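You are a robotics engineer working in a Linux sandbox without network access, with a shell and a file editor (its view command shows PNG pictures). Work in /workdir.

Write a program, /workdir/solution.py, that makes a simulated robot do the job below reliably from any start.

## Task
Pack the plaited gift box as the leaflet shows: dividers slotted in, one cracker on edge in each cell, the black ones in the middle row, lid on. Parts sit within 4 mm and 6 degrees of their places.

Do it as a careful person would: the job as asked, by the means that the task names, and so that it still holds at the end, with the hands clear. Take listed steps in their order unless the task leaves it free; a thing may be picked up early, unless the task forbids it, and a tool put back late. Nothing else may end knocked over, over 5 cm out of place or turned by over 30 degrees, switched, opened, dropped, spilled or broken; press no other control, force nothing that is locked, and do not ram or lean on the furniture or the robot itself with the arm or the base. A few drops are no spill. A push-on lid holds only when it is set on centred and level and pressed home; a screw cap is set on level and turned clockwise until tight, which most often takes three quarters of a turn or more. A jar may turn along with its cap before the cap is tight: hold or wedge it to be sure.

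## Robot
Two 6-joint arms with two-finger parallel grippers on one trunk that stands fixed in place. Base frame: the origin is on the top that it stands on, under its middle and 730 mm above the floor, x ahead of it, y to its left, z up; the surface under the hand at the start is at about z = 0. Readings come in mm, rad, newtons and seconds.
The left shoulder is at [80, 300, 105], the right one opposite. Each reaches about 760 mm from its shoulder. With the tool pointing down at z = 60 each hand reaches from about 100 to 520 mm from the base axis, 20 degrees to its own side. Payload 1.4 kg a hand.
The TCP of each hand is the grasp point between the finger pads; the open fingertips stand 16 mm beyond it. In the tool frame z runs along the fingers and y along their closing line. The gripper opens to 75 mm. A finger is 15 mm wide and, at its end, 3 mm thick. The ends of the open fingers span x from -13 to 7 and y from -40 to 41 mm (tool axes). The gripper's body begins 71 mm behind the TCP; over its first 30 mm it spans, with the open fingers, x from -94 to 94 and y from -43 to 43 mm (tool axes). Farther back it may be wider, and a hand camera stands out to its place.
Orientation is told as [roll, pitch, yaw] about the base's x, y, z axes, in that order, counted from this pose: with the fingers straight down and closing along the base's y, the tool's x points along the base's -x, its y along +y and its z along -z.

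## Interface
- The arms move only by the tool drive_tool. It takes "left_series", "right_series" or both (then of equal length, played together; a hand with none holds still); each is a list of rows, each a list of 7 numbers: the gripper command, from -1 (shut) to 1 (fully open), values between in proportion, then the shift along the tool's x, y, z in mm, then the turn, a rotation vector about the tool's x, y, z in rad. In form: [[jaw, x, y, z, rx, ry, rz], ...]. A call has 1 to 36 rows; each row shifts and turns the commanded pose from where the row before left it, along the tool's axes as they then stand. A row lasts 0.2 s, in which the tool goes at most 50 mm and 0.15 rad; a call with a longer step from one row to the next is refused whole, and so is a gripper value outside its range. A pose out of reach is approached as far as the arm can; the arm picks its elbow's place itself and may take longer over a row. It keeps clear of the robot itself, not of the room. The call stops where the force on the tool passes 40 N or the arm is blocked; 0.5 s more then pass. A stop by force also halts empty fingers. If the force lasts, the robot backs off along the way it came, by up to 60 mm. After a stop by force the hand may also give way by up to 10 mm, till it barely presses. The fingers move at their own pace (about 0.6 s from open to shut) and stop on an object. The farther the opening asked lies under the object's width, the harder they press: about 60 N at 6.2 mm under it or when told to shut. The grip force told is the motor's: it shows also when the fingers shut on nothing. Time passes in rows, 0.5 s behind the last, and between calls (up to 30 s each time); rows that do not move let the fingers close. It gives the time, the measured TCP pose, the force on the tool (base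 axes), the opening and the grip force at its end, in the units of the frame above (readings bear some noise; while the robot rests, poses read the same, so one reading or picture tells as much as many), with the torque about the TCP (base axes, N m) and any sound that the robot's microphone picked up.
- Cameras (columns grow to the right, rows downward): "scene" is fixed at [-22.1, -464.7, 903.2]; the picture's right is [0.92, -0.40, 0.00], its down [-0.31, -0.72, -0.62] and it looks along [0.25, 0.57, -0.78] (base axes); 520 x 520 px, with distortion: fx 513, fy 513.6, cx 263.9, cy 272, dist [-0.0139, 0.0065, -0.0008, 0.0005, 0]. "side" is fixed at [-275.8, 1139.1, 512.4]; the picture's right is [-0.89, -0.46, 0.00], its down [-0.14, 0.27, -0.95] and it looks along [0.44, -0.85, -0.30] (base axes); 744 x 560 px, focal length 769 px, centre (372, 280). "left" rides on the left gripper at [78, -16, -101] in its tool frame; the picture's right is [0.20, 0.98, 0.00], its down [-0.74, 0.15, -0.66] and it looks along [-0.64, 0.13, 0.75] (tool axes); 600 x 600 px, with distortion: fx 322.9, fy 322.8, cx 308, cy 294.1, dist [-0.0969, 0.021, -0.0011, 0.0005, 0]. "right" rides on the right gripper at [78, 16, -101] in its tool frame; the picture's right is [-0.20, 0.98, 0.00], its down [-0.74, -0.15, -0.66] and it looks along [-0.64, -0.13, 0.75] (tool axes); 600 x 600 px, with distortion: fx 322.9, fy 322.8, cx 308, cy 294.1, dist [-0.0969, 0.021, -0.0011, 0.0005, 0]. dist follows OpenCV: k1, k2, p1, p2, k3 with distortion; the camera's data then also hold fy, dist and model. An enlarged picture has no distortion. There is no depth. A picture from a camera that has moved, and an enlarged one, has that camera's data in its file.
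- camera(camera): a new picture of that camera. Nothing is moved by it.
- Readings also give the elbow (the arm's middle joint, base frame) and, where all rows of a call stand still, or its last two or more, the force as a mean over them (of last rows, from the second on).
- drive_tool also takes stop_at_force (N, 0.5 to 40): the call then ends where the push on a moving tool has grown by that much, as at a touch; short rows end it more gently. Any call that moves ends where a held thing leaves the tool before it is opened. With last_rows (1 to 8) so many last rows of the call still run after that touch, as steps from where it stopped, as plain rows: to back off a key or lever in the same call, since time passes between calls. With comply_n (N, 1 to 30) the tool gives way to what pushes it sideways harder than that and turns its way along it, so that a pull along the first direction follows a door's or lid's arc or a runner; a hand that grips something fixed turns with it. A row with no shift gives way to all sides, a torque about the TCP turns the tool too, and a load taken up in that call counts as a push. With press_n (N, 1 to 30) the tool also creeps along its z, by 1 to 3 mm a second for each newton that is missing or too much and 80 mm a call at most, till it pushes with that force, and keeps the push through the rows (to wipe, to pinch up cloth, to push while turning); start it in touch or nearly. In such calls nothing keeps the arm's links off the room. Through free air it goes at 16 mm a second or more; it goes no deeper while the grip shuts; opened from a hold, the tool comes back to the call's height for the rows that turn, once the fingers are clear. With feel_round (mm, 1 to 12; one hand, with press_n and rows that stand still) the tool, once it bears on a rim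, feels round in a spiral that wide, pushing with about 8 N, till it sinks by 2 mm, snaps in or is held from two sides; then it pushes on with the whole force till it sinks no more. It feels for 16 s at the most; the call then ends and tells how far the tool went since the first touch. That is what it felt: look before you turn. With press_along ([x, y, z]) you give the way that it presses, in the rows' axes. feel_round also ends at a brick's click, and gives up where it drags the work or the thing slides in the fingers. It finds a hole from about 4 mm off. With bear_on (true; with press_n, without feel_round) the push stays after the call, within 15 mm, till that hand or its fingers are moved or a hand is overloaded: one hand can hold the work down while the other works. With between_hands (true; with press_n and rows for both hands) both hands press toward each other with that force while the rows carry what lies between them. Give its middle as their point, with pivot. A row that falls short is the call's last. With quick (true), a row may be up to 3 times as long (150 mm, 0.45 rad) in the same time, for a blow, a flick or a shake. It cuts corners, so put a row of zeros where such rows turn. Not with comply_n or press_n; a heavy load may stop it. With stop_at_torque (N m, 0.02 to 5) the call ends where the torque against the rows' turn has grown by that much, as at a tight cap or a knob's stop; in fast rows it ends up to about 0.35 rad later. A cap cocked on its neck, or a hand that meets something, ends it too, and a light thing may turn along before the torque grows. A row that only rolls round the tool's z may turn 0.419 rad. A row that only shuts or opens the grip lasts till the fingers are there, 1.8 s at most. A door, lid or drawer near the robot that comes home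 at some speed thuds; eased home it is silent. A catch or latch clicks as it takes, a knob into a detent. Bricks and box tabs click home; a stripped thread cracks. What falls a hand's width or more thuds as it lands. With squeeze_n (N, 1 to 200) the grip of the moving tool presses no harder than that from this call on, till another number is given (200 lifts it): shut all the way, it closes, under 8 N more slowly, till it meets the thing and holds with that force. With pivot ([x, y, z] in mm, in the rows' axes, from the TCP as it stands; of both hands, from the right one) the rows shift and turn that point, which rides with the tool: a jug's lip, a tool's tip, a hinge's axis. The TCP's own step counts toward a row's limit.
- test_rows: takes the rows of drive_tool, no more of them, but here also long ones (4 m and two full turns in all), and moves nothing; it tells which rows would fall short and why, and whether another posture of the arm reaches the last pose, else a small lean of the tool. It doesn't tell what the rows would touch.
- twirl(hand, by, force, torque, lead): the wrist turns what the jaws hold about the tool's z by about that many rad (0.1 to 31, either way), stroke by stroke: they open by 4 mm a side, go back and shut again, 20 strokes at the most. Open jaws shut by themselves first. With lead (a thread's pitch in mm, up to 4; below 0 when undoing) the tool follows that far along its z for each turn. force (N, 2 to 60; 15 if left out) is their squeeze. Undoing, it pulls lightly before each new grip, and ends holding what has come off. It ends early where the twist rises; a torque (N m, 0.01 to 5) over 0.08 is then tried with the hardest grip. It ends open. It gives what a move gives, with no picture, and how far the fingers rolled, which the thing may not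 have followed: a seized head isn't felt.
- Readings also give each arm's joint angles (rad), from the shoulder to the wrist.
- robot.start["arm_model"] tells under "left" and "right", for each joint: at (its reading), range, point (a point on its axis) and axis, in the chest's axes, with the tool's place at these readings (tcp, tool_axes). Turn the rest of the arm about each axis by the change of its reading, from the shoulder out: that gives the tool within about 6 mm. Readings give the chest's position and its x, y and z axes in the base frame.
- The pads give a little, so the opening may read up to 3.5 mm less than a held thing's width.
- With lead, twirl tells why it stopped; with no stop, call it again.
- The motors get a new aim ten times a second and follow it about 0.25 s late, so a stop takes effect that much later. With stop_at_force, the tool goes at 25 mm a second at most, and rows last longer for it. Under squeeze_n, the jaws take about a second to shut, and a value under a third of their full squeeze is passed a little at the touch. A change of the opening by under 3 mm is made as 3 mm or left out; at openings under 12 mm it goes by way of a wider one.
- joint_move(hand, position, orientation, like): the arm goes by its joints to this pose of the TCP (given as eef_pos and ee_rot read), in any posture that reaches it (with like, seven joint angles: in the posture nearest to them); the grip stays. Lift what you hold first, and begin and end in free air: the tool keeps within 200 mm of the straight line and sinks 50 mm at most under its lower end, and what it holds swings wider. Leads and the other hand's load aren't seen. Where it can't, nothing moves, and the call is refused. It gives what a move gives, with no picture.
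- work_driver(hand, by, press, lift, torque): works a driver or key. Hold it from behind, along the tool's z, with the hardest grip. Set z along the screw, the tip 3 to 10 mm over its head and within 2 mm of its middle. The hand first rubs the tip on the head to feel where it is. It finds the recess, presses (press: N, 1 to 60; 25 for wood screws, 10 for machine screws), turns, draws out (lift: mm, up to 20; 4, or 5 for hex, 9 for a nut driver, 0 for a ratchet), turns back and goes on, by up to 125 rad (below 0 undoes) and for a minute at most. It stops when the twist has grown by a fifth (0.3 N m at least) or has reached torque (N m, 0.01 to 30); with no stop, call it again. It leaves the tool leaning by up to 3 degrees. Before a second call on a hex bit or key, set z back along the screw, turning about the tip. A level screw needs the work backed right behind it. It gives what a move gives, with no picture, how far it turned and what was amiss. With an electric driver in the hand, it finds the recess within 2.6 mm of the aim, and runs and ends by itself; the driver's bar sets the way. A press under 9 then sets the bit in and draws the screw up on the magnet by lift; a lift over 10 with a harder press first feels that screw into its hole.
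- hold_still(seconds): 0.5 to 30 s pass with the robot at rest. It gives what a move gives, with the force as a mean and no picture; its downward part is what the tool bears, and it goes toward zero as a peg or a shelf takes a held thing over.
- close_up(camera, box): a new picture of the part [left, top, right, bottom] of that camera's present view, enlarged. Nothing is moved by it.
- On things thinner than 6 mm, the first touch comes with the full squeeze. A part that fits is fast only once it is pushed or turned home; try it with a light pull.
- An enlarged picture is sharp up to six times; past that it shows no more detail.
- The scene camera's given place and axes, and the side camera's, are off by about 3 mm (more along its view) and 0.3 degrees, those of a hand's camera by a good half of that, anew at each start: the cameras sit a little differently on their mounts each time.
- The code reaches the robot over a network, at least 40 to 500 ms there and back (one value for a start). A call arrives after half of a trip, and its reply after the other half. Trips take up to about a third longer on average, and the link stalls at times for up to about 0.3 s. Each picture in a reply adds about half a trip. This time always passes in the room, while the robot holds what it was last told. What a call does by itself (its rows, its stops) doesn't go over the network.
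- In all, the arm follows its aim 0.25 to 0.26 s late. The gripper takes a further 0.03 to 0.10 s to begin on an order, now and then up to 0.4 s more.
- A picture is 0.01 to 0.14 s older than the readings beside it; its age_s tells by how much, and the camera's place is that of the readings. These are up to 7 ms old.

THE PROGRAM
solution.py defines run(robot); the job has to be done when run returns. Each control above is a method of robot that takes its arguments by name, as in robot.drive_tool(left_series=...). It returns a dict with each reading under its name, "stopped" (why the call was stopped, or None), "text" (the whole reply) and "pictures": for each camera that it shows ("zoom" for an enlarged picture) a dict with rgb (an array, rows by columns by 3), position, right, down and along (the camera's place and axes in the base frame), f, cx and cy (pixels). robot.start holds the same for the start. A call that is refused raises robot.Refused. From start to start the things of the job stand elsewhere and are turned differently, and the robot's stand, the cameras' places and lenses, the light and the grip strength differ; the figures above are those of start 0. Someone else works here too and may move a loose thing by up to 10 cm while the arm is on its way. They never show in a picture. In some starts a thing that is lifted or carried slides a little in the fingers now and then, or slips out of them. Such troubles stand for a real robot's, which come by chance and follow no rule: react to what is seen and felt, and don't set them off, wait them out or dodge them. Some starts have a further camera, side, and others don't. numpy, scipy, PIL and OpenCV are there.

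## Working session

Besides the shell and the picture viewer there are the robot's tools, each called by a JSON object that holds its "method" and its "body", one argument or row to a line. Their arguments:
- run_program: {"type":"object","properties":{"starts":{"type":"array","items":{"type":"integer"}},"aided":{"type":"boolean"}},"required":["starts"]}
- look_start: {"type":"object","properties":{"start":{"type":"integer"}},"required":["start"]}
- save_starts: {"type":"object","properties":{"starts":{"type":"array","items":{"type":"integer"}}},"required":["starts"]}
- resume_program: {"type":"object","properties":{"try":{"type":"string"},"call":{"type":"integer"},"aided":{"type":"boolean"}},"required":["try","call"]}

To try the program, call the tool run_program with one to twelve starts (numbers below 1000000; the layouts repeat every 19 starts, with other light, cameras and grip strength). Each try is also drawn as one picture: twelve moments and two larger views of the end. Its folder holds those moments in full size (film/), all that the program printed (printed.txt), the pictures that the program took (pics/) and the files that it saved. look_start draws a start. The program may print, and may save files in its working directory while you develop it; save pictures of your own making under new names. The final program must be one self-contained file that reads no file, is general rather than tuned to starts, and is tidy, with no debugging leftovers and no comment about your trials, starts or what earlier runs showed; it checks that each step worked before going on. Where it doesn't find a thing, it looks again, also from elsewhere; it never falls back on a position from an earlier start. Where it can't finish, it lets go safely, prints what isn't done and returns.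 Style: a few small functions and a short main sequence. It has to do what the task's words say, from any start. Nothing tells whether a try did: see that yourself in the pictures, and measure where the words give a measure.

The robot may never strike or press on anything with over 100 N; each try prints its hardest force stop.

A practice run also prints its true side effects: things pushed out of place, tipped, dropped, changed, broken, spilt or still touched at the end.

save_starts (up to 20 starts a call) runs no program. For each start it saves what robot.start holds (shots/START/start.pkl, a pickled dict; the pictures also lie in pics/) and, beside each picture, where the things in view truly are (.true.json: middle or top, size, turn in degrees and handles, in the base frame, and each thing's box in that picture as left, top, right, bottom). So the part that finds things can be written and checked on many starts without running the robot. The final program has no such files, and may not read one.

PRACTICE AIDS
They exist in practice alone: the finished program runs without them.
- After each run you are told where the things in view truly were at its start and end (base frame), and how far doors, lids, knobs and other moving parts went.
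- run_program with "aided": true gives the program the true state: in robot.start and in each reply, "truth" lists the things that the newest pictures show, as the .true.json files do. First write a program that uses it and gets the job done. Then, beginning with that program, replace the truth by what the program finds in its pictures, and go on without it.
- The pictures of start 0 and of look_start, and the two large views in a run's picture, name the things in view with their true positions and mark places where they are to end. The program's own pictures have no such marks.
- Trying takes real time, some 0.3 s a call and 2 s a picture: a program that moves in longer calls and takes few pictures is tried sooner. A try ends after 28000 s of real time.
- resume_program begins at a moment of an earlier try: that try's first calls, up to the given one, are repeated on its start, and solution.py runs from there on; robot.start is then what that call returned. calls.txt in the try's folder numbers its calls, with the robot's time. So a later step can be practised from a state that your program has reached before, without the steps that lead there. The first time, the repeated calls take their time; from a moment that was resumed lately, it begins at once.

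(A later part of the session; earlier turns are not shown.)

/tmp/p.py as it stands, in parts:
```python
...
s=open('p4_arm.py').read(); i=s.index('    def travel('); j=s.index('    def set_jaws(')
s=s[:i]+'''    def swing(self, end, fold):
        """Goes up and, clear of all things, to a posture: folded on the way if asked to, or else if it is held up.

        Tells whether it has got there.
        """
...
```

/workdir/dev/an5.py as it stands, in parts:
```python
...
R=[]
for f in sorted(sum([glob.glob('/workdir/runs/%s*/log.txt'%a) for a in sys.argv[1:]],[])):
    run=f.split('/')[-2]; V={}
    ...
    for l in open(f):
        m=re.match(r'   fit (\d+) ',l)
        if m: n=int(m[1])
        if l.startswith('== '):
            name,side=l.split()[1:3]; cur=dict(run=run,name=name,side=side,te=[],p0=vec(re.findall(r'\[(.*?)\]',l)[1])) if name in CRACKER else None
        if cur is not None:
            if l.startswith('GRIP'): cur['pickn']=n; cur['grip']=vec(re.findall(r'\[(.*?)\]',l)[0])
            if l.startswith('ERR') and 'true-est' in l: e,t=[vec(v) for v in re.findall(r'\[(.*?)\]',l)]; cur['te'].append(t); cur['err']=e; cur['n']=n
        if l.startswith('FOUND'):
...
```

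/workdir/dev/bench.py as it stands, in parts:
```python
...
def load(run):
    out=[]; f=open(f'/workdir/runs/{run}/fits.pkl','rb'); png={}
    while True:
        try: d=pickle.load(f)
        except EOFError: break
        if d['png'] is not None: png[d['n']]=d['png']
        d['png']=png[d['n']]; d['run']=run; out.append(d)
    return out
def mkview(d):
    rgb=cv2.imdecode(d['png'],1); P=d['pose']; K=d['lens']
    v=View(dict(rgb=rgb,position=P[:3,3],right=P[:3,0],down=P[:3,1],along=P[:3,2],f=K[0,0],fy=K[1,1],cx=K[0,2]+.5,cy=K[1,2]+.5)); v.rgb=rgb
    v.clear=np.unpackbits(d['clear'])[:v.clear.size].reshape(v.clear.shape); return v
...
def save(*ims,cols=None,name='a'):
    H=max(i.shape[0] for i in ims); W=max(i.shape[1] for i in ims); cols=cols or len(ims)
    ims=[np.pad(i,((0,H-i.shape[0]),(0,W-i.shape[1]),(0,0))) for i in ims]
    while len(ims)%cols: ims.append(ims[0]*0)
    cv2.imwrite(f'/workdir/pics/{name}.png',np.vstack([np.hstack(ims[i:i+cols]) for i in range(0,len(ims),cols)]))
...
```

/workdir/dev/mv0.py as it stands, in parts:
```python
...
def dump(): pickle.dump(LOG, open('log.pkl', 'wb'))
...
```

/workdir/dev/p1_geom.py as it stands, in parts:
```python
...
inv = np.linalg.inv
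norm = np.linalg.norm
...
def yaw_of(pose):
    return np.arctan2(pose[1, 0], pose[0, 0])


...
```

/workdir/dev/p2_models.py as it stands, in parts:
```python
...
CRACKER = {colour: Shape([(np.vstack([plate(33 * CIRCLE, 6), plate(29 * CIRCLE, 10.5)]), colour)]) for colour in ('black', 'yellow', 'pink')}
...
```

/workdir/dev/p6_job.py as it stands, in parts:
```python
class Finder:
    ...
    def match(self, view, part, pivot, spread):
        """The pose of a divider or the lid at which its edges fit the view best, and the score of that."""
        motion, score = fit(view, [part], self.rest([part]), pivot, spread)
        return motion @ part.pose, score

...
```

View /workdir/pics/a.png

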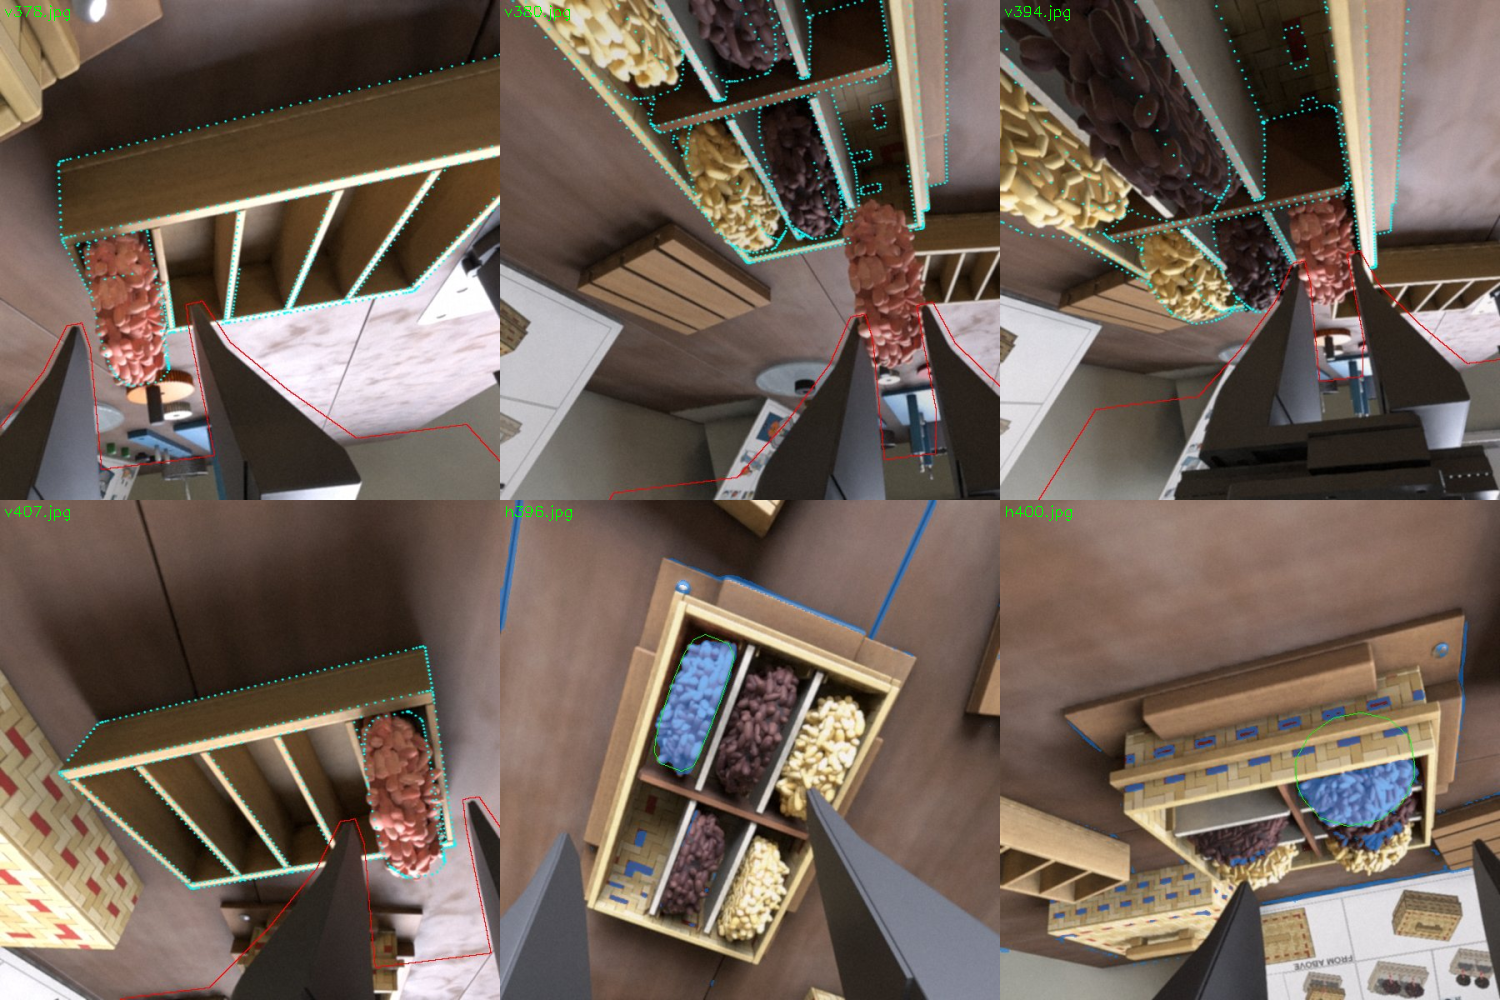

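```bash
cd /workdir/dev; python3 - <<'E'
import re,glob,numpy as np,pickle
np.set_printoptions(precision=1,suppress=True,linewidth=200,sign=' ',floatmode='fixed')
for f in sorted(glob.glob('/workdir/runs/060*/log.txt')):
    l=[l for l in open(f) if l.startswith('      T')][0]
    it=re.findall(r'(\w+)\((-?\d+),(-?\d+),(-?\d+)\)y(-?\d+) t(-?\d+)',l)
    st=[i for i in it if i[0] not in('black','yellow','pink','long','short','box','lid') ]
    out=[]
    for i in it:
        if i[0] in('black','yellow','pink'):
            p=np.array(i[1:3],float); s=min(st,key=lambda s:np.linalg.norm(np.array(s[1:3],float)-p)); y=np.radians(float(s[4])); d=p-np.array(s[1:3],float)
            out.append((i[0][0],s[0][:4],np.array([d@(np.cos(y),np.sin(y)),d@(-np.sin(y),np.cos(y))])))
    print(f[-11:-8],*['%s %s %s'%o for o in out])
E
PYTHONPATH=.:$PYTHONPATH python3 an5.py 060
```

```text
152 b cool [  0.8 -55.7] y cool [ 0.0  0.0] p cool [-0.8 55.7] p cool [ 375.1 -185.8] b cool [ 362.6 -130.7] y cool [348.9 -76.4]
153 b slot [  37.3 -261.0] y slot [   0.2 -218.5] p slot [ -35.8 -175.9] p cool [ -0.6 -55.9] b cool [ 0.0  0.0] y cool [  0.6  55.9]
154 b cool [ -0.5 -55.8] y cool [ 0.0  0.0] p cool [-0.7 56.5] p cool [ -1.2 -55.6] b cool [ 0.0  0.0] y cool [  0.6  56.9]
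156 b slot [-117.9 -282.9] y slot [ -93.0 -232.4] p slot [ -67.1 -182.2] p cool [ -0.2 -56.0] b cool [ 0.0  0.0] y cool [  0.2  56.0]
158 b slot [ 131.5 -255.8] y slot [ 108.7 -204.2] p slot [  86.4 -153.4] p slot [504.9 -32.6] b slot [ 505.0   23.5] y slot [ 504.3   79.0]
160 b cool [ -0.0 -56.6] y cool [ 0.0  0.0] p cool [  0.5  55.8] p cool [  0.5 -56.0] b cool [ 0.0  0.0] y cool [  0.5  56.3]
162 b slot [ -93.0 -308.5] y slot [-114.4 -257.0] p slot [-135.6 -204.6] p cool [  0.3 -56.4] b cool [ 0.0  0.0] y cool [  0.2  55.6]
165 b cool [-384.8 -260.4] y cool [-409.4 -209.8] p cool [-434.8 -159.8] p cool [ -0.1 -56.1] b cool [ 0.0  0.0] y cool [  0.1  56.1]
167 b slot [  49.3 -209.4] y slot [  21.6 -160.3] p slot [  -6.1 -111.3] p slot [ 442.6 -296.7] b slot [ 467.9 -245.8] y slot [ 493.1 -195.9]
170 b cool [  0.3 -55.9] y cool [ 0.0  0.0] p cool [  0.6  55.5] p cool [  0.2 -55.3] b cool [ 0.0  0.0] y cool [  0.9  56.2]
first     61 te [-0.2 -0.1  1.3] [ 1.3  0.6  1.0] jump [ 0.0  0.1 -1.2] [ 0.8  0.6  1.1] true [-0.4 -0.1] [ 1.6  1.0] est-true [-0.0 -0.1] [ 1.3  1.5]
re        21 te [ 0.3  0.0  0.8] [ 1.5  1.1  1.2] jump [ 0.4  0.2 -1.3] [ 1.3  1.0  1.3] true [ 0.7  0.2] [ 1.7  2.0] est-true [ 0.1 -0.5] [ 1.5  1.5]
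left      20 te [-0.4  0.1  1.2] [ 0.9  0.5  0.7] jump [-0.2 -0.2 -0.8] [ 0.6  0.6  1.1] true [-0.8 -0.0] [ 1.3  0.9] est-true [ 0.3 -1.2] [ 1.2  1.0]
right     41 te [-0.2 -0.2  1.3] [ 1.4  0.5  1.1] jump [ 0.1  0.2 -1.3] [ 0.8  0.6  1.1] true [-0.2 -0.1] [ 1.7  1.0] est-true [-0.2  0.4] [ 1.3  1.4]
black     21 te [ 0.0 -0.2  1.6] [ 1.3  0.5  0.9] jump [ 0.1  0.0 -1.1] [ 0.7  0.5  1.3] true [ 0.2 -0.2] [ 1.2  1.1] est-true [-0.4  0.3] [ 1.0  1.4]
yellow    20 te [ 0.0 -0.2  1.1] [ 1.1  0.5  1.0] jump [ 0.1  0.1 -1.2] [ 0.5  0.7  0.9] true [-0.2  0.0] [ 1.8  0.8] est-true [-0.2 -0.2] [ 1.6  1.7]
pink      20 te [-0.7 -0.0  1.2] [ 1.2  0.6  0.9] jump [-0.2  0.1 -1.2] [ 1.0  0.6  1.1] true [-1.2 -0.0] [ 1.3  1.0] est-true [ 0.5 -0.5] [ 0.9  1.2]
spin       2 te [-0.0 -0.2  1.6] [ 0.2  1.1  0.9] jump [-1.5 -0.9 -1.5] [ 2.5  0.1  0.8] true [-1.7 -2.4] [ 2.5  0.5] est-true [ 0.2  1.0] [ 0.4  0.0]
nospin    59 te [-0.2 -0.1  1.3] [ 1.3  0.5  1.0] jump [ 0.1  0.1 -1.2] [ 0.6  0.6  1.1] true [-0.3  0.0] [ 1.5  0.9] est-true [-0.0 -0.1] [ 1.3  1.5]
camfar    61 te [-0.2 -0.1  1.3] [ 1.3  0.6  1.0] jump [ 0.0  0.1 -1.2] [ 0.8  0.6  1.1] true [-0.4 -0.1] [ 1.6  1.0] est-true [-0.0 -0.1] [ 1.3  1.5]
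cell+     43 te [-0.2 -0.1  1.2] [ 1.1  0.5  1.0] jump [-0.1 -0.0 -1.0] [ 0.8  0.6  1.0] true [-0.5 -0.1] [ 1.6  1.0] est-true [ 0.1  0.1] [ 1.2  1.4]
cell-     18 te [-0.4 -0.2  1.6] [ 1.5  0.7  1.0] jump [ 0.2  0.2 -1.7] [ 0.6  0.7  1.2] true [-0.2 -0.1] [ 1.6  0.8] est-true [-0.3 -0.6] [ 1.4  1.6]
152 ('l', array([-1.4, -0.8, -1.6, -0.6])) ('r', array([ 2.5,  2.7]))
153 ('l', array([-0.9, -1.1, -1.0, -1.0])) ('r', array([-1.1, -0.1]))
154 ('l', array([-0.5, -0.6])) ('r', array([-0.8,  1.7,  0.8, -0.5]))
156 ('l', array([ 1.8])) ('r', array([-2.6, -0.0, -1.0, -3.7, -3.0]))
158 ('l', array([], dtype=float64)) ('r', array([-1.4,  0.1, -1.1, -1.5, -0.9, -0.7, -2.2]))
160 ('l', array([-0.1, -0.9,  0.1])) ('r', array([ 1.5,  2.2,  0.9]))
162 ('l', array([-0.2, -0.2])) ('r', array([-0.8, -1.0, -0.5, -1.2]))
165 ('l', array([-0.7, -1.0])) ('r', array([ 0.8,  1.1,  0.5, -0.2]))
167 ('l', array([], dtype=float64)) ('r', array([ 1.6,  1.3, -0.1,  0.4,  0.0, -0.7]))
170 ('l', array([ 0.8,  2.0])) ('r', array([ 1.0,  0.1,  0.3, -0.8]))
```

```bash
cd /workdir/dev; cat > an6.py <<'E'
from bench import *
import re,glob
np.set_printoptions(precision=1,suppress=True,linewidth=200,sign=' ',floatmode='fixed')
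vec=lambda s:np.array(s.split(),float)
def recs(f):
    h=open(f,'rb')
    while True:
        try: yield pickle.load(h)
        except EOFError: return
OUT=[]
for f in sorted(sum([glob.glob('/workdir/runs/%s*/log.txt'%a) for a in sys.argv[1:]],[])):
    run=f.split('/')[-2]; cur=None; L=[]
    for l in open(f):
        m=re.match(r'   fit (\d+) ',l)
        if m: n=int(m[1])
        if l.startswith('== '):
            name,side=l.split()[1:3]; cur=dict(run=run,name=name,side=side,te=[],ns=[],err=[],p0=vec(re.findall(r'\[(.*?)\]',l)[1]),ax=vec(re.findall(r'\[(.*?)\]',l)[0])) if name in CRACKER else None
            if cur: L.append(cur)
        if cur is not None:
            if l.startswith('GRIP'): cur['pickn']=n; cur['grip']=vec(re.findall(r'\[(.*?)\]',l)[0]); cur['mount']=vec(re.findall(r'\[(.*?)\]',l)[1])
            if l.startswith('ERR') and 'true-est' in l: e,t=[vec(v) for v in re.findall(r'\[(.*?)\]',l)]; cur['te'].append(t); cur['err'].append(e); cur['ns'].append(n)
    L=[c for c in L if len(c['ns'])>=15]
    want={n for c in L for n in (*range(c['pickn']-4,c['pickn']+1),*c['ns'])}; V={}
    for d in recs(f.replace('log.txt','fits.pkl')):
        if d['n'] in want and d['n'] not in V: V[d['n']]=d
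    for c in L: c['pick']=[V[n] for n in range(c['pickn']-4,c['pickn']+1) if n in V]; c['views']=[V[n] for n in c['ns']]
    pickle.dump(L,open('/tmp/pk_%s.pkl'%run,'wb')); print(run,len(L))
E
PYTHONPATH=.:$PYTHONPATH python3 an6.py 060; du -sh /tmp/pk_*|tail -3; df -h /tmp /workdir | cat
```

```text
060_start152 8
060_start153 7
060_start154 8
060_start156 14
060_start158 7
060_start160 9
060_start162 6
060_start165 7
060_start167 7
060_start170 9
83M	/tmp/pk_060_start165.pkl
81M	/tmp/pk_060_start167.pkl
102M	/tmp/pk_060_start170.pkl
Filesystem      Size  Used Avail Use% Mounted on
/dev/vda        252G   32G   50G  39% /
/dev/vda        252G   32G   50G  39% /
```

```bash
cd /workdir/dev; cat > an7.py <<'E'
from bench import *
import glob
np.set_printoptions(precision=1,suppress=True,linewidth=200,sign=' ',floatmode='fixed')
def canon(d,C,size=240,F=420):
    v=mkview(d); K=v.lens; u=C[:2]/C[2]
    K2=np.array([[F,0,size/2-F*u[0]],[0,F,size/2-F*u[1]],[0,0,1]]); H=K2@inv(K)
    return cv2.warpPerspective(cv2.GaussianBlur(v.rgb,(0,0),max(.01,.4*K[0,0]/F)),H,(size,size)),K2
def feat(im):
    g=np.log(im.astype(np.float32).mean(2)+8); g=cv2.GaussianBlur(g,(0,0),.8)-cv2.GaussianBlur(g,(0,0),4); return g/np.sqrt(cv2.GaussianBlur(g*g,(0,0),6)+1e-4)
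def shift(a,b,box):
    x0,y0,x1,y1=box; t=feat(a)[y0:y1,x0:x1]; r=cv2.matchTemplate(feat(b)[y0-25:y1+25,x0-25:x1+25],t,cv2.TM_CCOEFF_NORMED); y,x=np.unravel_index(r.argmax(),r.shape); return x-25,y-25,r.max()
R=[];ims=[]
for f in sorted(glob.glob('/tmp/pk_060*')):
    for c in pickle.load(open(f,'rb')):
        if c['p0'][2]>41: continue
        d=c['pick'][-1]; P=min((p for nm,sh,p in d['group']+d['others'] if nm==c['name']),key=lambda p:norm(p[:3,3]-c['p0'])); cam=inv(d['M'])@d['pose']; C=(inv(cam)@P)[:3,3]
        a,K=canon(d,C); b=canon(c['views'][0],C)[0]; e=canon(c['views'][7],C)[0]
        box=(102,70,138,150); s=shift(a,b,box); s2=shift(b,e,box); k=norm(C)/420
        cc=(inv(P)@cam)[:3,3]; sg=np.sign(cc[0]); te=np.mean(c['te'][:-2],0)
        v=c['views'][3]; Q=min((p for nm,sh,p in v['others'] if nm==c['name']),key=lambda p:-p[2,3]); cq=(inv(Q)@v['pose'])[:3,3]; te=te*(np.sign(cq[0]),np.sign(cq[0]),1)
        r=cc[[0,2]]*(sg,1); r/=norm(r); perp=np.array([r[1],-r[0]])
        print(c['run'][9:],c['name'][0],c['side'][0],'cam',cc*(sg,sg,1),'grip',c['grip'][:3],'te',te,'depth %.1f perp %.1f'%(te[[0,2]]@r,te[[0,2]]@perp),'img',np.array(s[:2])*k,'%.2f'%s[2],np.array(s2[:2])*k)
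        R.append([te[[0,2]]@r,te[[0,2]]@perp,s[0]*k,s[1]*k,s[2],*c['grip'][:3],*te,cc[0]*sg])
        if c['run'][9:] in('156','152'): ims+=[a[:,60:180,::-1],b[:,60:180,::-1]]
R=np.array(R); np.set_printoptions(precision=2); print(R.mean(0),R.std(0)); print(np.corrcoef(R.T)[[0,1,8]]); save(*ims,cols=12)
E
PYTHONPATH=.:$PYTHONPATH python3 an7.py
```

```text
152 b r cam [122.6 -17.5  82.8] grip [-3.0  0.2 -0.4] te [ 2.5 -0.4  1.0] depth 2.6 perp 0.6 img [ 1.4  0.4] 0.81 [ 0.0  0.0]
152 b r cam [100.7 -18.0 116.2] grip [ 0.1  0.3 -1.0] te [ 2.7 -0.5  1.3] depth 2.7 perp 1.2 img [ 0.4  1.1] 0.86 [ 0.0  0.0]
152 y l cam [  95.8   17.2  122.3] grip [-0.3  0.8 -0.0] te [-1.4  0.3  0.6] depth -0.4 perp -1.4 img [ 1.1  1.1] 0.85 [ 0.0  0.0]
152 y l cam [ 111.4   19.0  106.2] grip [ 0.1 -0.1 -0.6] te [-0.8  1.3  1.4] depth 0.4 perp -1.6 img [ 0.4 -2.2] 0.85 [ 0.0  0.0]
152 p l cam [ 101.4   18.7  117.3] grip [-0.1 -0.1 -0.4] te [-1.6 -0.5  1.3] depth -0.1 perp -2.1 img [-1.1  1.1] 0.92 [ 0.0  0.0]
152 p l cam [ 106.1   17.5  112.2] grip [-0.1  0.4 -0.2] te [-0.6 -1.3  2.5] depth 1.4 perp -2.2 img [-0.7 -0.4] 0.77 [ 0.0  0.0]
153 b l cam [ 101.7   16.6  117.0] grip [-0.5  0.2 -0.5] te [-0.9  0.6  1.0] depth 0.2 perp -1.4 img [-1.5  0.4] 0.75 [ 0.0  0.0]
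153 b r cam [102.6 -17.0 115.9] grip [ 1.4  0.6 -0.1] te [-1.1 -0.2  0.8] depth -0.1 perp -1.3 img [ 3.0 -0.7] 0.77 [ 0.0  0.0]
153 y l cam [ 102.2   16.4  117.1] grip [ 0.8  0.0 -0.2] te [-1.1  0.4  0.7] depth -0.2 perp -1.3 img [-0.7  1.1] 0.70 [ 0.0  0.0]
153 y r cam [100.5 -15.4 115.4] grip [ 0.0 -0.3 -0.7] te [-0.1 -0.7  2.5] depth 1.8 perp -1.7 img [-1.1  0.7] 0.72 [ 0.0  0.0]
153 p l cam [ 101.5   15.7  115.7] grip [-0.4  0.5  0.0] te [-1.0  0.4  1.9] depth 0.8 perp -2.0 img [ 0.0  2.2] 0.84 [ 0.0  0.0]
153 p l cam [ 114.5   16.7  100.6] grip [-0.6 -0.7 -0.3] te [-1.0 -0.2  2.1] depth 0.7 perp -2.2 img [-1.8 -2.2] 0.81 [ 0.0  0.0]
154 b l cam [  98.7   15.2  118.3] grip [-0.3  0.7 -0.6] te [-0.5  0.5  2.3] depth 1.4 perp -1.8 img [-0.4  0.4] 0.90 [ 0.0  0.0]
154 b r cam [103.9 -15.1 117.1] grip [ 0.0 -0.9  0.5] te [-0.8  0.0  0.4] depth -0.2 perp -0.9 img [ 1.9  1.1] 0.45 [ 0.0  0.0]
154 y r cam [122.5 -16.6  93.5] grip [-0.1  0.2  0.1] te [ 1.7 -0.4  1.9] depth 2.4 perp -0.5 img [-0.4 -4.4] 0.71 [ 0.0  0.0]
154 y r cam [104.5 -15.7 116.8] grip [ 0.0  0.2  0.3] te [ 0.8 -0.3  3.3] depth 3.0 perp -1.6 img [ 1.5  1.5] 0.57 [ 0.0  0.0]
154 p l cam [  98.9   17.2  116.9] grip [ 0.2 -0.7  0.2] te [-0.6 -0.1  0.8] depth 0.2 perp -0.9 img [-1.5  1.1] 0.87 [ 0.0  0.0]
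154 p r cam [104.9 -16.4 117.6] grip [ 0.1  0.2 -0.5] te [-0.5  0.7 -0.3] depth -0.5 perp -0.2 img [ 1.1  1.5] 0.54 [ 0.0  0.0]
156 b r cam [123.9 -13.7  89.0] grip [-0.5 -0.1 -1.0] te [-2.6  0.7  0.6] depth -1.7 perp -2.0 img [ 0.0 -1.5] 0.81 [ 0.0  0.0]
156 b r cam [102.2 -14.4 117.9] grip [-0.6 -0.5 -0.7] te [-0.0 -0.6  1.1] depth 0.9 perp -0.8 img [ 2.6  0.4] 0.46 [ 0.0  0.0]
156 y l cam [  97.0   15.5  114.8] grip [-1.1  0.7 -0.5] te [ 1.8 -0.2 -0.2] depth 1.0 perp 1.5 img [ 0.4  0.0] 0.92 [ 0.0  0.0]
156 y r cam [101.7 -13.5 115.4] grip [ 0.5 -0.5  2.8] te [-1.0 -0.4 -0.3] depth -0.9 perp -0.5 img [ 0.4  0.7] 0.64 [ 0.0  0.0]
156 p r cam [129.5 -14.2  80.6] grip [ 3.4  0.5  1.8] te [-3.7  0.8  0.3] depth -3.0 perp -2.2 img [ 0.4 -6.6] 0.81 [ 0.0  0.0]
156 p r cam [103.0 -14.2 118.6] grip [ 0.0  0.5 -0.4] te [-3.0 -0.3 -0.3] depth -2.2 perp -2.0 img [ 0.8  0.8] 0.83 [ 0.0  0.0]
158 b r cam [ 89.6 -14.2 127.5] grip [-0.2  0.2 -0.8] te [-1.4 -0.0  1.8] depth 0.7 perp -2.2 img [ 0.4  1.1] 0.70 [ 0.0  0.0]
158 b r cam [ 98.9 -13.6 121.6] grip [-1.8  0.3  0.1] te [ 0.1 -1.3  2.6] depth 2.1 perp -1.5 img [ 0.0  0.4] 0.91 [ 0.0  0.0]
158 b r cam [102.6 -13.1 116.6] grip [ 2.3 -0.8 -1.3] te [-1.1 -0.3  3.5] depth 1.9 perp -3.2 img [ 2.6  1.5] 0.81 [ 0.0  0.0]
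158 y r cam [ 99.2 -13.3 115.3] grip [ 0.2  0.6  1.2] te [-1.5 -0.2  1.2] depth -0.1 perp -1.9 img [ 0.7 -0.7] 0.68 [ 0.0  0.0]
158 y r cam [100.2 -13.2 116.0] grip [ 1.9  0.1  0.8] te [-0.9 -0.4  1.4] depth 0.5 perp -1.6 img [ 0.4 -2.2] 0.84 [ 0.0  0.0]
158 p r cam [ 99.0 -13.6 117.8] grip [-1.1 -0.2 -1.9] te [-0.7 -0.5  1.6] depth 0.8 perp -1.6 img [-0.7  0.7] 0.69 [ 0.0  0.0]
158 p r cam [100.2 -13.5 118.9] grip [ 1.4 -0.8 -2.0] te [-2.2 -0.7  3.7] depth 1.4 perp -4.1 img [ 0.7 -0.7] 0.82 [ 0.0  0.0]
160 b l cam [ 101.7   16.9  116.3] grip [ 0.4  0.5  1.3] te [-0.1 -0.3  2.1] depth 1.5 perp -1.4 img [-0.7  0.4] 0.82 [ 0.0  0.0]
160 b r cam [102.2 -18.0 116.0] grip [ 0.4  0.7  0.5] te [ 1.5 -0.4  1.0] depth 1.7 perp 0.5 img [ 1.1  0.4] 0.90 [ 0.0  0.0]
160 y l cam [ 101.7   17.9  118.0] grip [ 0.3  0.0 -0.4] te [-0.9 -0.7  1.2] depth 0.4 perp -1.5 img [-0.7 -0.4] 0.75 [ 0.0  0.0]
160 y r cam [100.7 -17.7 116.6] grip [-0.2  0.2 -0.2] te [ 2.2 -0.9  0.9] depth 2.2 perp 1.1 img [-0.4  0.4] 0.83 [ 0.0  0.0]
160 p l cam [  99.9   18.1  116.3] grip [-0.8 -0.5  1.3] te [ 0.1 -0.2  1.0] depth 0.9 perp -0.6 img [-0.4  0.0] 0.83 [ 0.0  0.0]
160 p r cam [100.0 -18.4 116.7] grip [-1.0 -0.1 -0.6] te [ 0.9  0.7  1.1] depth 1.4 perp -0.0 img [ 1.1  1.8] 0.84 [ 0.0  0.0]
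162 b r cam [102.6 -16.8 112.1] grip [-0.7  0.5 -0.1] te [-0.8 -1.1  1.3] depth 0.4 perp -1.5 img [ 2.5 -4.0] 0.83 [ 0.0  0.0]
162 b r cam [ 98.3 -17.8 116.8] grip [-0.8 -0.1 -0.8] te [-1.0 -0.7  0.8] depth -0.0 perp -1.3 img [-0.7  0.4] 0.86 [ 0.0  0.0]
162 y r cam [108.2 -16.9 107.7] grip [-0.7 -0.7 -2.1] te [-0.5 -1.0  0.5] depth -0.0 perp -0.8 img [-0.7  2.2] 0.83 [ 0.0  0.0]
162 y r cam [ 97.9 -16.8 116.2] grip [-0.4 -0.6  0.3] te [-1.2 -0.7  1.4] depth 0.3 perp -1.8 img [-0.7  1.8] 0.70 [ 0.0  0.0]
162 p l cam [ 101.4   16.5  117.6] grip [-1.5 -0.5 -1.5] te [-0.2  0.6  0.5] depth 0.2 perp -0.5 img [-2.2  1.9] 0.84 [ 0.0  0.0]
162 p l cam [ 119.4   16.2   95.2] grip [-1.1 -0.0 -1.2] te [-0.2  0.1  1.1] depth 0.6 perp -1.0 img [-1.1 -1.8] 0.75 [ 0.0  0.0]
165 b l cam [ 102.4   16.7  116.6] grip [-0.6  0.6 -0.0] te [-0.7  0.5  1.8] depth 0.9 perp -1.7 img [-0.7  0.4] 0.93 [ 0.0  0.0]
165 b r cam [102.7 -19.0 114.5] grip [-0.2  0.1  0.1] te [ 0.8 -0.2  0.6] depth 1.0 perp 0.2 img [-0.7  1.8] 0.82 [ 0.0  0.0]
165 y r cam [115.1 -19.1  97.5] grip [ 0.2  0.9  1.8] te [ 1.1 -0.2  0.5] depth 1.2 perp 0.3 img [ 1.1 -1.1] 0.80 [ 0.0  0.0]
165 y r cam [102.0 -18.1 115.0] grip [ 0.2  0.4  0.9] te [ 0.5  0.4  0.0] depth 0.4 perp 0.4 img [ 0.4  0.0] 0.79 [ 0.0  0.0]
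165 p l cam [ 104.5   17.4  116.2] grip [ 0.9  0.3 -0.7] te [-1.0 -0.0  1.3] depth 0.3 perp -1.6 img [-0.4  1.5] 0.89 [ 0.0  0.0]
165 p r cam [106.8 -18.5 111.0] grip [-0.4 -0.2 -0.5] te [-0.2  0.9  0.7] depth 0.4 perp -0.6 img [ 0.7  0.4] 0.74 [ 0.0  0.0]
167 b r cam [102.3 -17.8 120.1] grip [-0.0  0.1 -3.7] te [ 1.6 -0.4  3.8] depth 3.9 perp -1.3 img [ 0.4  0.8] 0.87 [ 0.0  0.0]
167 b r cam [102.1 -16.2 117.0] grip [ 0.6 -0.1  0.3] te [ 1.3 -0.1  2.4] depth 2.7 perp -0.6 img [ 2.2  0.7] 0.86 [ 0.0  0.0]
167 y r cam [102.0 -16.3 115.4] grip [ 0.1 -0.3  1.5] te [-0.1  0.2  0.5] depth 0.3 perp -0.4 img [-0.4  0.0] 0.90 [ 0.0  0.0]
167 y r cam [102.8 -15.9 116.9] grip [ 0.4 -0.5 -0.3] te [ 0.4 -0.0  0.4] depth 0.5 perp 0.1 img [ 1.1  2.2] 0.89 [ 0.0  0.0]
167 p r cam [101.9 -16.5 116.3] grip [-0.3  0.2  0.4] te [ 0.0 -0.8  1.4] depth 1.1 perp -0.9 img [ 1.5  0.4] 0.93 [ 0.0  0.0]
167 p r cam [101.7 -15.5 116.1] grip [ 0.4 -0.7  1.2] te [-0.7 -1.0  2.0] depth 1.1 perp -1.9 img [ 1.5  0.7] 0.89 [ 0.0  0.0]
170 b r cam [117.5 -14.9 103.2] grip [-0.2 -0.7 -1.2] te [ 1.0  0.1  1.7] depth 1.9 perp -0.6 img [-0.4  1.1] 0.84 [ 0.0  0.0]
170 b r cam [102.6 -15.7 119.2] grip [-0.3  0.3 -0.1] te [ 0.1 -0.2  1.2] depth 1.0 perp -0.7 img [-0.4  1.1] 0.89 [ 0.0  0.0]
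170 y l cam [ 101.8   16.6  117.5] grip [ 1.1  0.2  0.0] te [ 0.8  0.5  0.5] depth 0.9 perp 0.3 img [-0.7 -0.4] 0.87 [ 0.0  0.0]
170 y r cam [102.3 -14.9 118.0] grip [-0.4 -0.2  1.1] te [ 0.3 -0.0  3.8] depth 3.0 perp -2.3 img [-0.7  2.6] 0.81 [ 0.0  0.0]
170 p l cam [ 100.6   16.6  116.4] grip [ 0.4 -0.0  1.5] te [ 2.0 -0.1  0.6] depth 1.7 perp 1.1 img [-1.5 -0.7] 0.90 [ 0.0  0.0]
170 p r cam [102.1 -16.1 118.7] grip [-1.1  0.2  0.1] te [-0.8  0.7  1.1] depth 0.3 perp -1.4 img [ 0.4  1.1] 0.88 [ 0.0  0.0]
[  0.81  -1.04   0.17   0.22   0.80  -0.06   0.02  -0.12  -0.23  -0.13   1.31 104.08] [ 1.21  1.07  1.15  1.63  0.10  0.94  0.46  1.06  1.27  0.56  0.98  7.25]
[[ 1.00  0.22  0.05  0.25  0.14 -0.24 -0.02 -0.22  0.78 -0.32  0.67 -0.15]
 [ 0.22  1.00 -0.01  0.10  0.09 -0.28  0.20  0.18  0.78  0.07 -0.56  0.02]
 [ 0.78  0.78  0.02  0.20  0.14 -0.34  0.11 -0.03  1.00 -0.16  0.06 -0.03]]
```

View /workdir/pics/a.png

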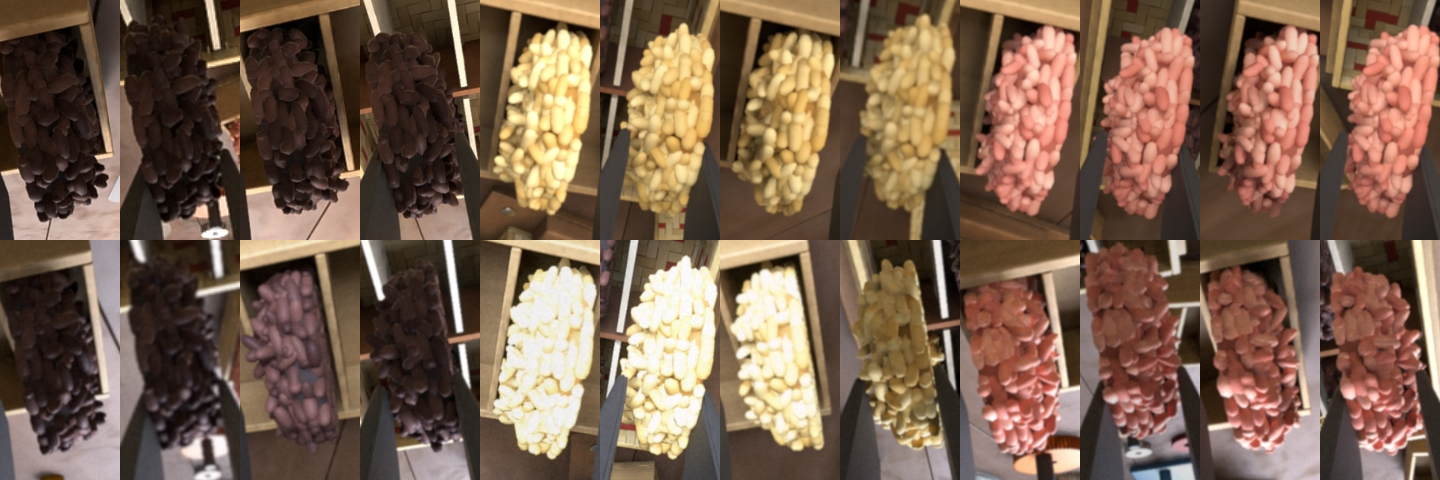

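```bash
cd /workdir/dev; cat > an8.py <<'E'
from bench import *
import glob
np.set_printoptions(precision=1,suppress=True,linewidth=200,sign=' ',floatmode='fixed')
for f in sorted(glob.glob('/tmp/pk_060*')):
    run=f[8:-4]; h=open('/workdir/runs/%s/finds.pkl'%run,'rb'); B=[]
    while True:
        try: d=pickle.load(h); B.append([s for s in d['seen'] if s[0]=='plaited gift box'][-1][1:3]); box=d['box']
        except EOFError: break
    print(run[9:],sorted(set(B)),'est',box[:3,3],np.degrees(yaw_of(box)).round(1))
    for c in pickle.load(open(f,'rb')):
        if c['p0'][2]>41: continue
        d=c['pick'][-1]; st=d['group'][0][2]; v=c['views'][3]; Q=min((p for nm,sh,p in v['others'] if nm==c['name']),key=lambda p:-p[2,3]); cq=(inv(Q)@v['pose'])[:3,3]
        te=np.array(c['te'])[:,0]*np.sign(Q[1,0]); print('    ',c['name'][0],c['side'][0],'cam y%+d'%np.sign(cq[0]*Q[1,0]),'cell %+d'%np.sign(Q[1,3]-box[1,3]),'stand',st[:2,3].round(),'te world y %.1f'%te[:-2].mean(),te[::2])
E
PYTHONPATH=.:$PYTHONPATH python3 an8.py
```

```text
152 [((291.0, 69.0, 32.0), -90.0)] est [ 296.1   69.1    0.0] -89.5
     b r cam y-1 cell +1 stand [ 205.0  251.0] te world y -2.5 [-2.4 -3.2 -2.5 -2.6 -2.4 -2.1 -2.4 -2.2]
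     b r cam y-1 cell -1 stand [ 188.0 -133.0] te world y -2.7 [-3.0 -2.8 -2.7 -3.0 -2.9 -3.2 -2.7 -2.7 -2.3 -2.7 -3.1 -2.7 -2.9 -2.8 -2.2]
     y l cam y+1 cell +1 stand [ 205.0  251.0] te world y -1.4 [-1.2 -0.9 -1.5 -1.8 -1.6 -1.9 -1.8 -1.7]
     y l cam y+1 cell -1 stand [ 188.0 -133.0] te world y -0.8 [-0.5 -0.5 -0.8 -0.7 -0.9 -1.0 -0.6 -1.3]
     p l cam y+1 cell +1 stand [ 205.0  251.0] te world y -1.6 [-1.5 -2.0 -1.2 -1.5 -1.4 -1.3 -2.4 -1.8]
     p l cam y+1 cell -1 stand [ 188.0 -133.0] te world y -0.6 [ 0.3 -0.5 -0.1 -0.3 -1.1 -1.0 -1.8 -1.6]
153 [((291.0, -31.0, 32.0), -90.0)] est [294.1 -31.5   0.0] -90.0
     b l cam y+1 cell +1 stand [ 226.0  155.0] te world y -0.9 [-1.2 -0.5 -0.7 -0.7 -0.7 -1.0 -0.8 -1.2]
     b r cam y-1 cell -1 stand [ 245.0 -213.0] te world y 1.1 [ 0.6  1.2  0.7  0.7  1.1  1.2  1.4  0.8]
     y l cam y+1 cell +1 stand [ 226.0  155.0] te world y -1.1 [-1.6 -1.3 -1.1 -1.1 -1.3 -1.4 -1.5 -0.8]
     y r cam y-1 cell -1 stand [ 245.0 -213.0] te world y 0.1 [ 0.6  0.3 -0.3  0.3  0.2 -0.0 -0.1 -0.1]
     p l cam y+1 cell +1 stand [ 226.0  155.0] te world y -1.0 [-1.3 -0.7 -1.2 -1.3 -0.5 -1.3 -0.6 -1.0]
     p l cam y+1 cell -1 stand [ 245.0 -213.0] te world y -1.0 [-0.8 -0.7 -1.0 -0.8 -1.2 -1.3 -1.3 -1.1]
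154 [((291.0, -81.0, 32.0), -90.0)] est [287.1 -75.0   0.0] -90.4
     b l cam y+1 cell +1 stand [ 291.0  155.0] te world y -0.5 [-0.5 -0.3 -1.0  0.2 -0.5 -1.0 -0.5 -0.9]
     b r cam y-1 cell -1 stand [ 273.0 -272.0] te world y 0.8 [ 1.0  0.8  0.6  1.0  1.0  1.0  0.7  0.7]
     y r cam y-1 cell +1 stand [ 291.0  155.0] te world y -1.7 [-1.9 -1.6 -1.2 -1.6 -1.1 -2.4 -1.7 -2.3]
     y r cam y-1 cell -1 stand [ 273.0 -272.0] te world y -0.8 [-0.7 -0.8 -1.0 -0.8 -0.8 -0.6 -0.3 -0.4]
     p l cam y+1 cell +1 stand [ 291.0  155.0] te world y -0.6 [-0.4 -0.1 -0.2 -1.0 -0.4 -1.1 -1.0 -1.6]
     p r cam y-1 cell -1 stand [ 273.0 -272.0] te world y 0.5 [ 1.4  0.3  0.2 -0.2  1.0  0.5  0.7  0.8]
156 [((290.0, 19.0, 32.0), -91.0), ((290.0, 20.0, 32.0), -90.0)] est [ 287.0   26.1    0.0] -90.0
     b r cam y-1 cell +1 stand [ 198.0  212.0] te world y 2.6 [ 3.6  3.7  3.5  2.8  3.6  0.3  0.7  0.6]
     b r cam y-1 cell -1 stand [ 300.0 -205.0] te world y 0.0 [-0.1 -0.5  0.0 -0.4 -0.1  0.3  0.3  0.2]
     y l cam y+1 cell +1 stand [ 198.0  212.0] te world y 1.8 [ 2.2  1.7  1.4  1.9  1.8  1.6  1.6  1.9]
     y r cam y-1 cell -1 stand [ 300.0 -205.0] te world y 1.0 [ 0.7  1.2  0.9  0.6  0.9  1.3  1.2  0.9]
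     p r cam y-1 cell +1 stand [ 198.0  212.0] te world y 3.7 [ 4.1  4.3  4.6  4.0  3.2  3.3  3.3  2.9]
     p r cam y-1 cell -1 stand [ 300.0 -205.0] te world y 3.0 [ 2.8  3.2  2.9  2.8  3.2  2.7  3.2  3.2]
158 [((291.0, -381.0, 32.0), -90.0)] est [ 294.6 -379.4    0.0] -90.2
     b r cam y+1 cell +1 stand [ 226.0 -145.0] te world y -1.4 [-1.9 -1.0 -1.3 -1.0 -1.1 -1.2 -1.8 -1.5]
     b r cam y+1 cell +1 stand [ 459.0 -159.0] te world y 0.1 [ 0.5  0.4  0.3  0.1 -0.2 -0.1  0.2 -0.2]
     b r cam y+1 cell -1 stand [ 217.0 -603.0] te world y -1.1 [-1.1 -1.3 -1.3 -0.8 -1.2 -1.2 -1.4 -0.8 -0.8 -1.4 -1.5 -0.7 -1.5 -1.0 -1.3]
     y r cam y+1 cell +1 stand [ 226.0 -145.0] te world y -1.5 [-1.8 -1.7 -1.4 -1.0 -1.9 -1.4 -1.1 -2.0]
     y r cam y+1 cell -1 stand [ 217.0 -603.0] te world y -0.9 [-1.2 -0.4 -0.8 -0.7 -1.4 -1.1 -0.5 -1.3]
     p r cam y+1 cell +1 stand [ 226.0 -145.0] te world y -0.7 [-0.8 -0.4 -0.7 -0.5 -1.1 -0.6 -1.0 -1.2]
     p r cam y+1 cell -1 stand [ 217.0 -603.0] te world y -2.2 [-2.9 -2.3 -2.4 -1.9 -2.0 -1.6 -1.8 -1.8]
160 [((289.0, -30.0, 32.0), -90.0), ((290.0, -30.0, 32.0), -90.0)] est [291.3 -32.6   0.0] -89.6
     b l cam y+1 cell +1 stand [ 279.0  168.0] te world y -0.1 [-0.2 -0.3  0.2 -0.4  0.1 -0.5  0.3 -0.2 -0.3 -0.0 -0.1 -0.2  0.2 -0.6 -0.7]
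     b r cam y-1 cell -1 stand [ 259.0 -225.0] te world y -1.5 [-1.7 -1.6 -1.5 -1.8 -1.4 -1.5 -1.1 -1.1]
     y l cam y+1 cell +1 stand [ 279.0  168.0] te world y -0.9 [-0.4 -0.7 -1.3 -0.7 -0.5 -0.8 -0.8 -1.0]
     y r cam y-1 cell -1 stand [ 259.0 -225.0] te world y -2.2 [-2.2 -2.4 -2.5 -2.0 -2.6 -2.2 -2.0 -2.0]
     p l cam y+1 cell +1 stand [ 279.0  168.0] te world y 0.1 [ 0.3  0.2  0.4  0.4  0.4  0.3  0.2  0.2]
     p r cam y-1 cell -1 stand [ 259.0 -225.0] te world y -0.9 [-0.6 -0.9 -0.8 -0.4 -0.7 -1.4 -1.1 -0.7]
162 [((290.0, -31.0, 32.0), -90.0)] est [284.9 -22.9   0.0] -89.9
     b r cam y-1 cell +1 stand [ 182.0  181.0] te world y 0.8 [ 0.4  0.7  0.2  0.5  1.6  0.9  1.3  0.9]
     b r cam y-1 cell -1 stand [ 223.0 -205.0] te world y 1.0 [ 1.0  1.2  1.4  0.5  1.3  0.8  0.8  1.1]
     y r cam y-1 cell +1 stand [ 182.0  181.0] te world y 0.5 [-0.5  0.8  0.3  0.9  0.2  1.1  0.6  1.4]
     y r cam y-1 cell -1 stand [ 223.0 -205.0] te world y 1.2 [ 1.0  1.3  1.6  1.3  0.8  0.9  1.6  1.4]
     p l cam y+1 cell +1 stand [ 182.0  181.0] te world y -0.2 [-0.3 -0.5 -0.4 -0.2 -0.6 -0.2 -0.2 -0.4]
     p l cam y+1 cell -1 stand [ 223.0 -205.0] te world y -0.2 [ 0.1 -0.3  0.4 -0.2 -1.1 -0.6 -0.1 -0.5 -0.5  0.6  0.8]
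165 [((291.0, -81.0, 32.0), -90.0)] est [288.2 -81.6   0.0] -90.1
     b l cam y+1 cell +1 stand [ 279.0  138.0] te world y -0.7 [-0.8 -0.9 -0.3 -0.8 -0.2 -0.6 -1.0 -1.1]
     b r cam y-1 cell -1 stand [ 247.0 -319.0] te world y -0.8 [-0.5 -1.0 -0.7 -1.3 -0.6 -1.0 -0.4 -1.0]
     y r cam y-1 cell +1 stand [ 279.0  138.0] te world y -1.1 [-1.4 -1.2 -0.5 -1.2 -1.1 -1.6 -1.3 -1.6]
     y r cam y-1 cell -1 stand [ 247.0 -319.0] te world y -0.5 [-0.7 -0.6 -1.0 -0.9 -0.5 -0.4 -0.3  0.3]
     p l cam y+1 cell +1 stand [ 279.0  138.0] te world y -1.0 [-1.1 -1.2 -0.5 -1.1 -0.9 -1.3 -1.4 -0.9]
     p r cam y-1 cell -1 stand [ 247.0 -319.0] te world y 0.2 [-0.2  0.1 -0.2  0.6  0.9  0.3  0.3  0.1]
167 [((291.0, -380.0, 32.0), -90.0)] est [ 296.4 -382.9    0.0] -89.9
     b r cam y+1 cell +1 stand [ 295.0 -159.0] te world y 1.6 [ 2.0  1.4  1.4  1.5  1.7  1.3  2.0  2.0]
     b r cam y+1 cell -1 stand [ 192.0 -602.0] te world y 1.3 [ 1.1  1.0  1.3  1.4  1.7  0.9  1.2  1.7]
     y r cam y+1 cell +1 stand [ 295.0 -159.0] te world y -0.1 [-0.4 -0.0  0.0 -0.4 -0.5  0.5 -0.1 -0.4]
     y r cam y+1 cell -1 stand [ 192.0 -602.0] te world y 0.4 [ 0.2  1.1  0.1  0.7  0.0  0.5  0.6  0.7]
     p r cam y+1 cell +1 stand [ 295.0 -159.0] te world y 0.0 [ 0.1  0.7  0.5  0.0 -0.1  0.4 -0.6 -0.6]
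     p r cam y+1 cell -1 stand [ 192.0 -602.0] te world y -0.7 [-0.4 -0.4 -0.8  0.4 -1.3 -0.7 -1.7 -1.7]
170 [((239.0, -31.0, 32.0), -90.0)] est [236.5 -31.4   0.0] -89.8
     b r cam y-1 cell +1 stand [ 231.0  200.0] te world y -1.0 [-1.5 -1.0 -0.8 -1.5 -0.9 -0.9 -0.8 -0.9]
     b r cam y-1 cell -1 stand [ 263.0 -218.0] te world y -0.1 [ 0.3 -0.5 -0.6  0.2 -0.6 -0.5 -0.2  0.6]
     y l cam y+1 cell +1 stand [ 231.0  200.0] te world y 0.8 [ 0.6  0.5  0.7  0.9  0.5  1.1  1.0  0.4]
     y r cam y-1 cell -1 stand [ 263.0 -218.0] te world y -0.3 [-0.0 -0.6 -0.6  0.1 -0.2 -0.5  0.0 -0.5]
     p l cam y+1 cell +1 stand [ 231.0  200.0] te world y 2.0 [ 2.0  2.0  2.0  2.2  2.1  2.1  1.4  1.3]
     p r cam y-1 cell -1 stand [ 263.0 -218.0] te world y 0.8 [ 0.7  0.4  0.4  0.2  0.5  1.5  1.9  2.0]
```

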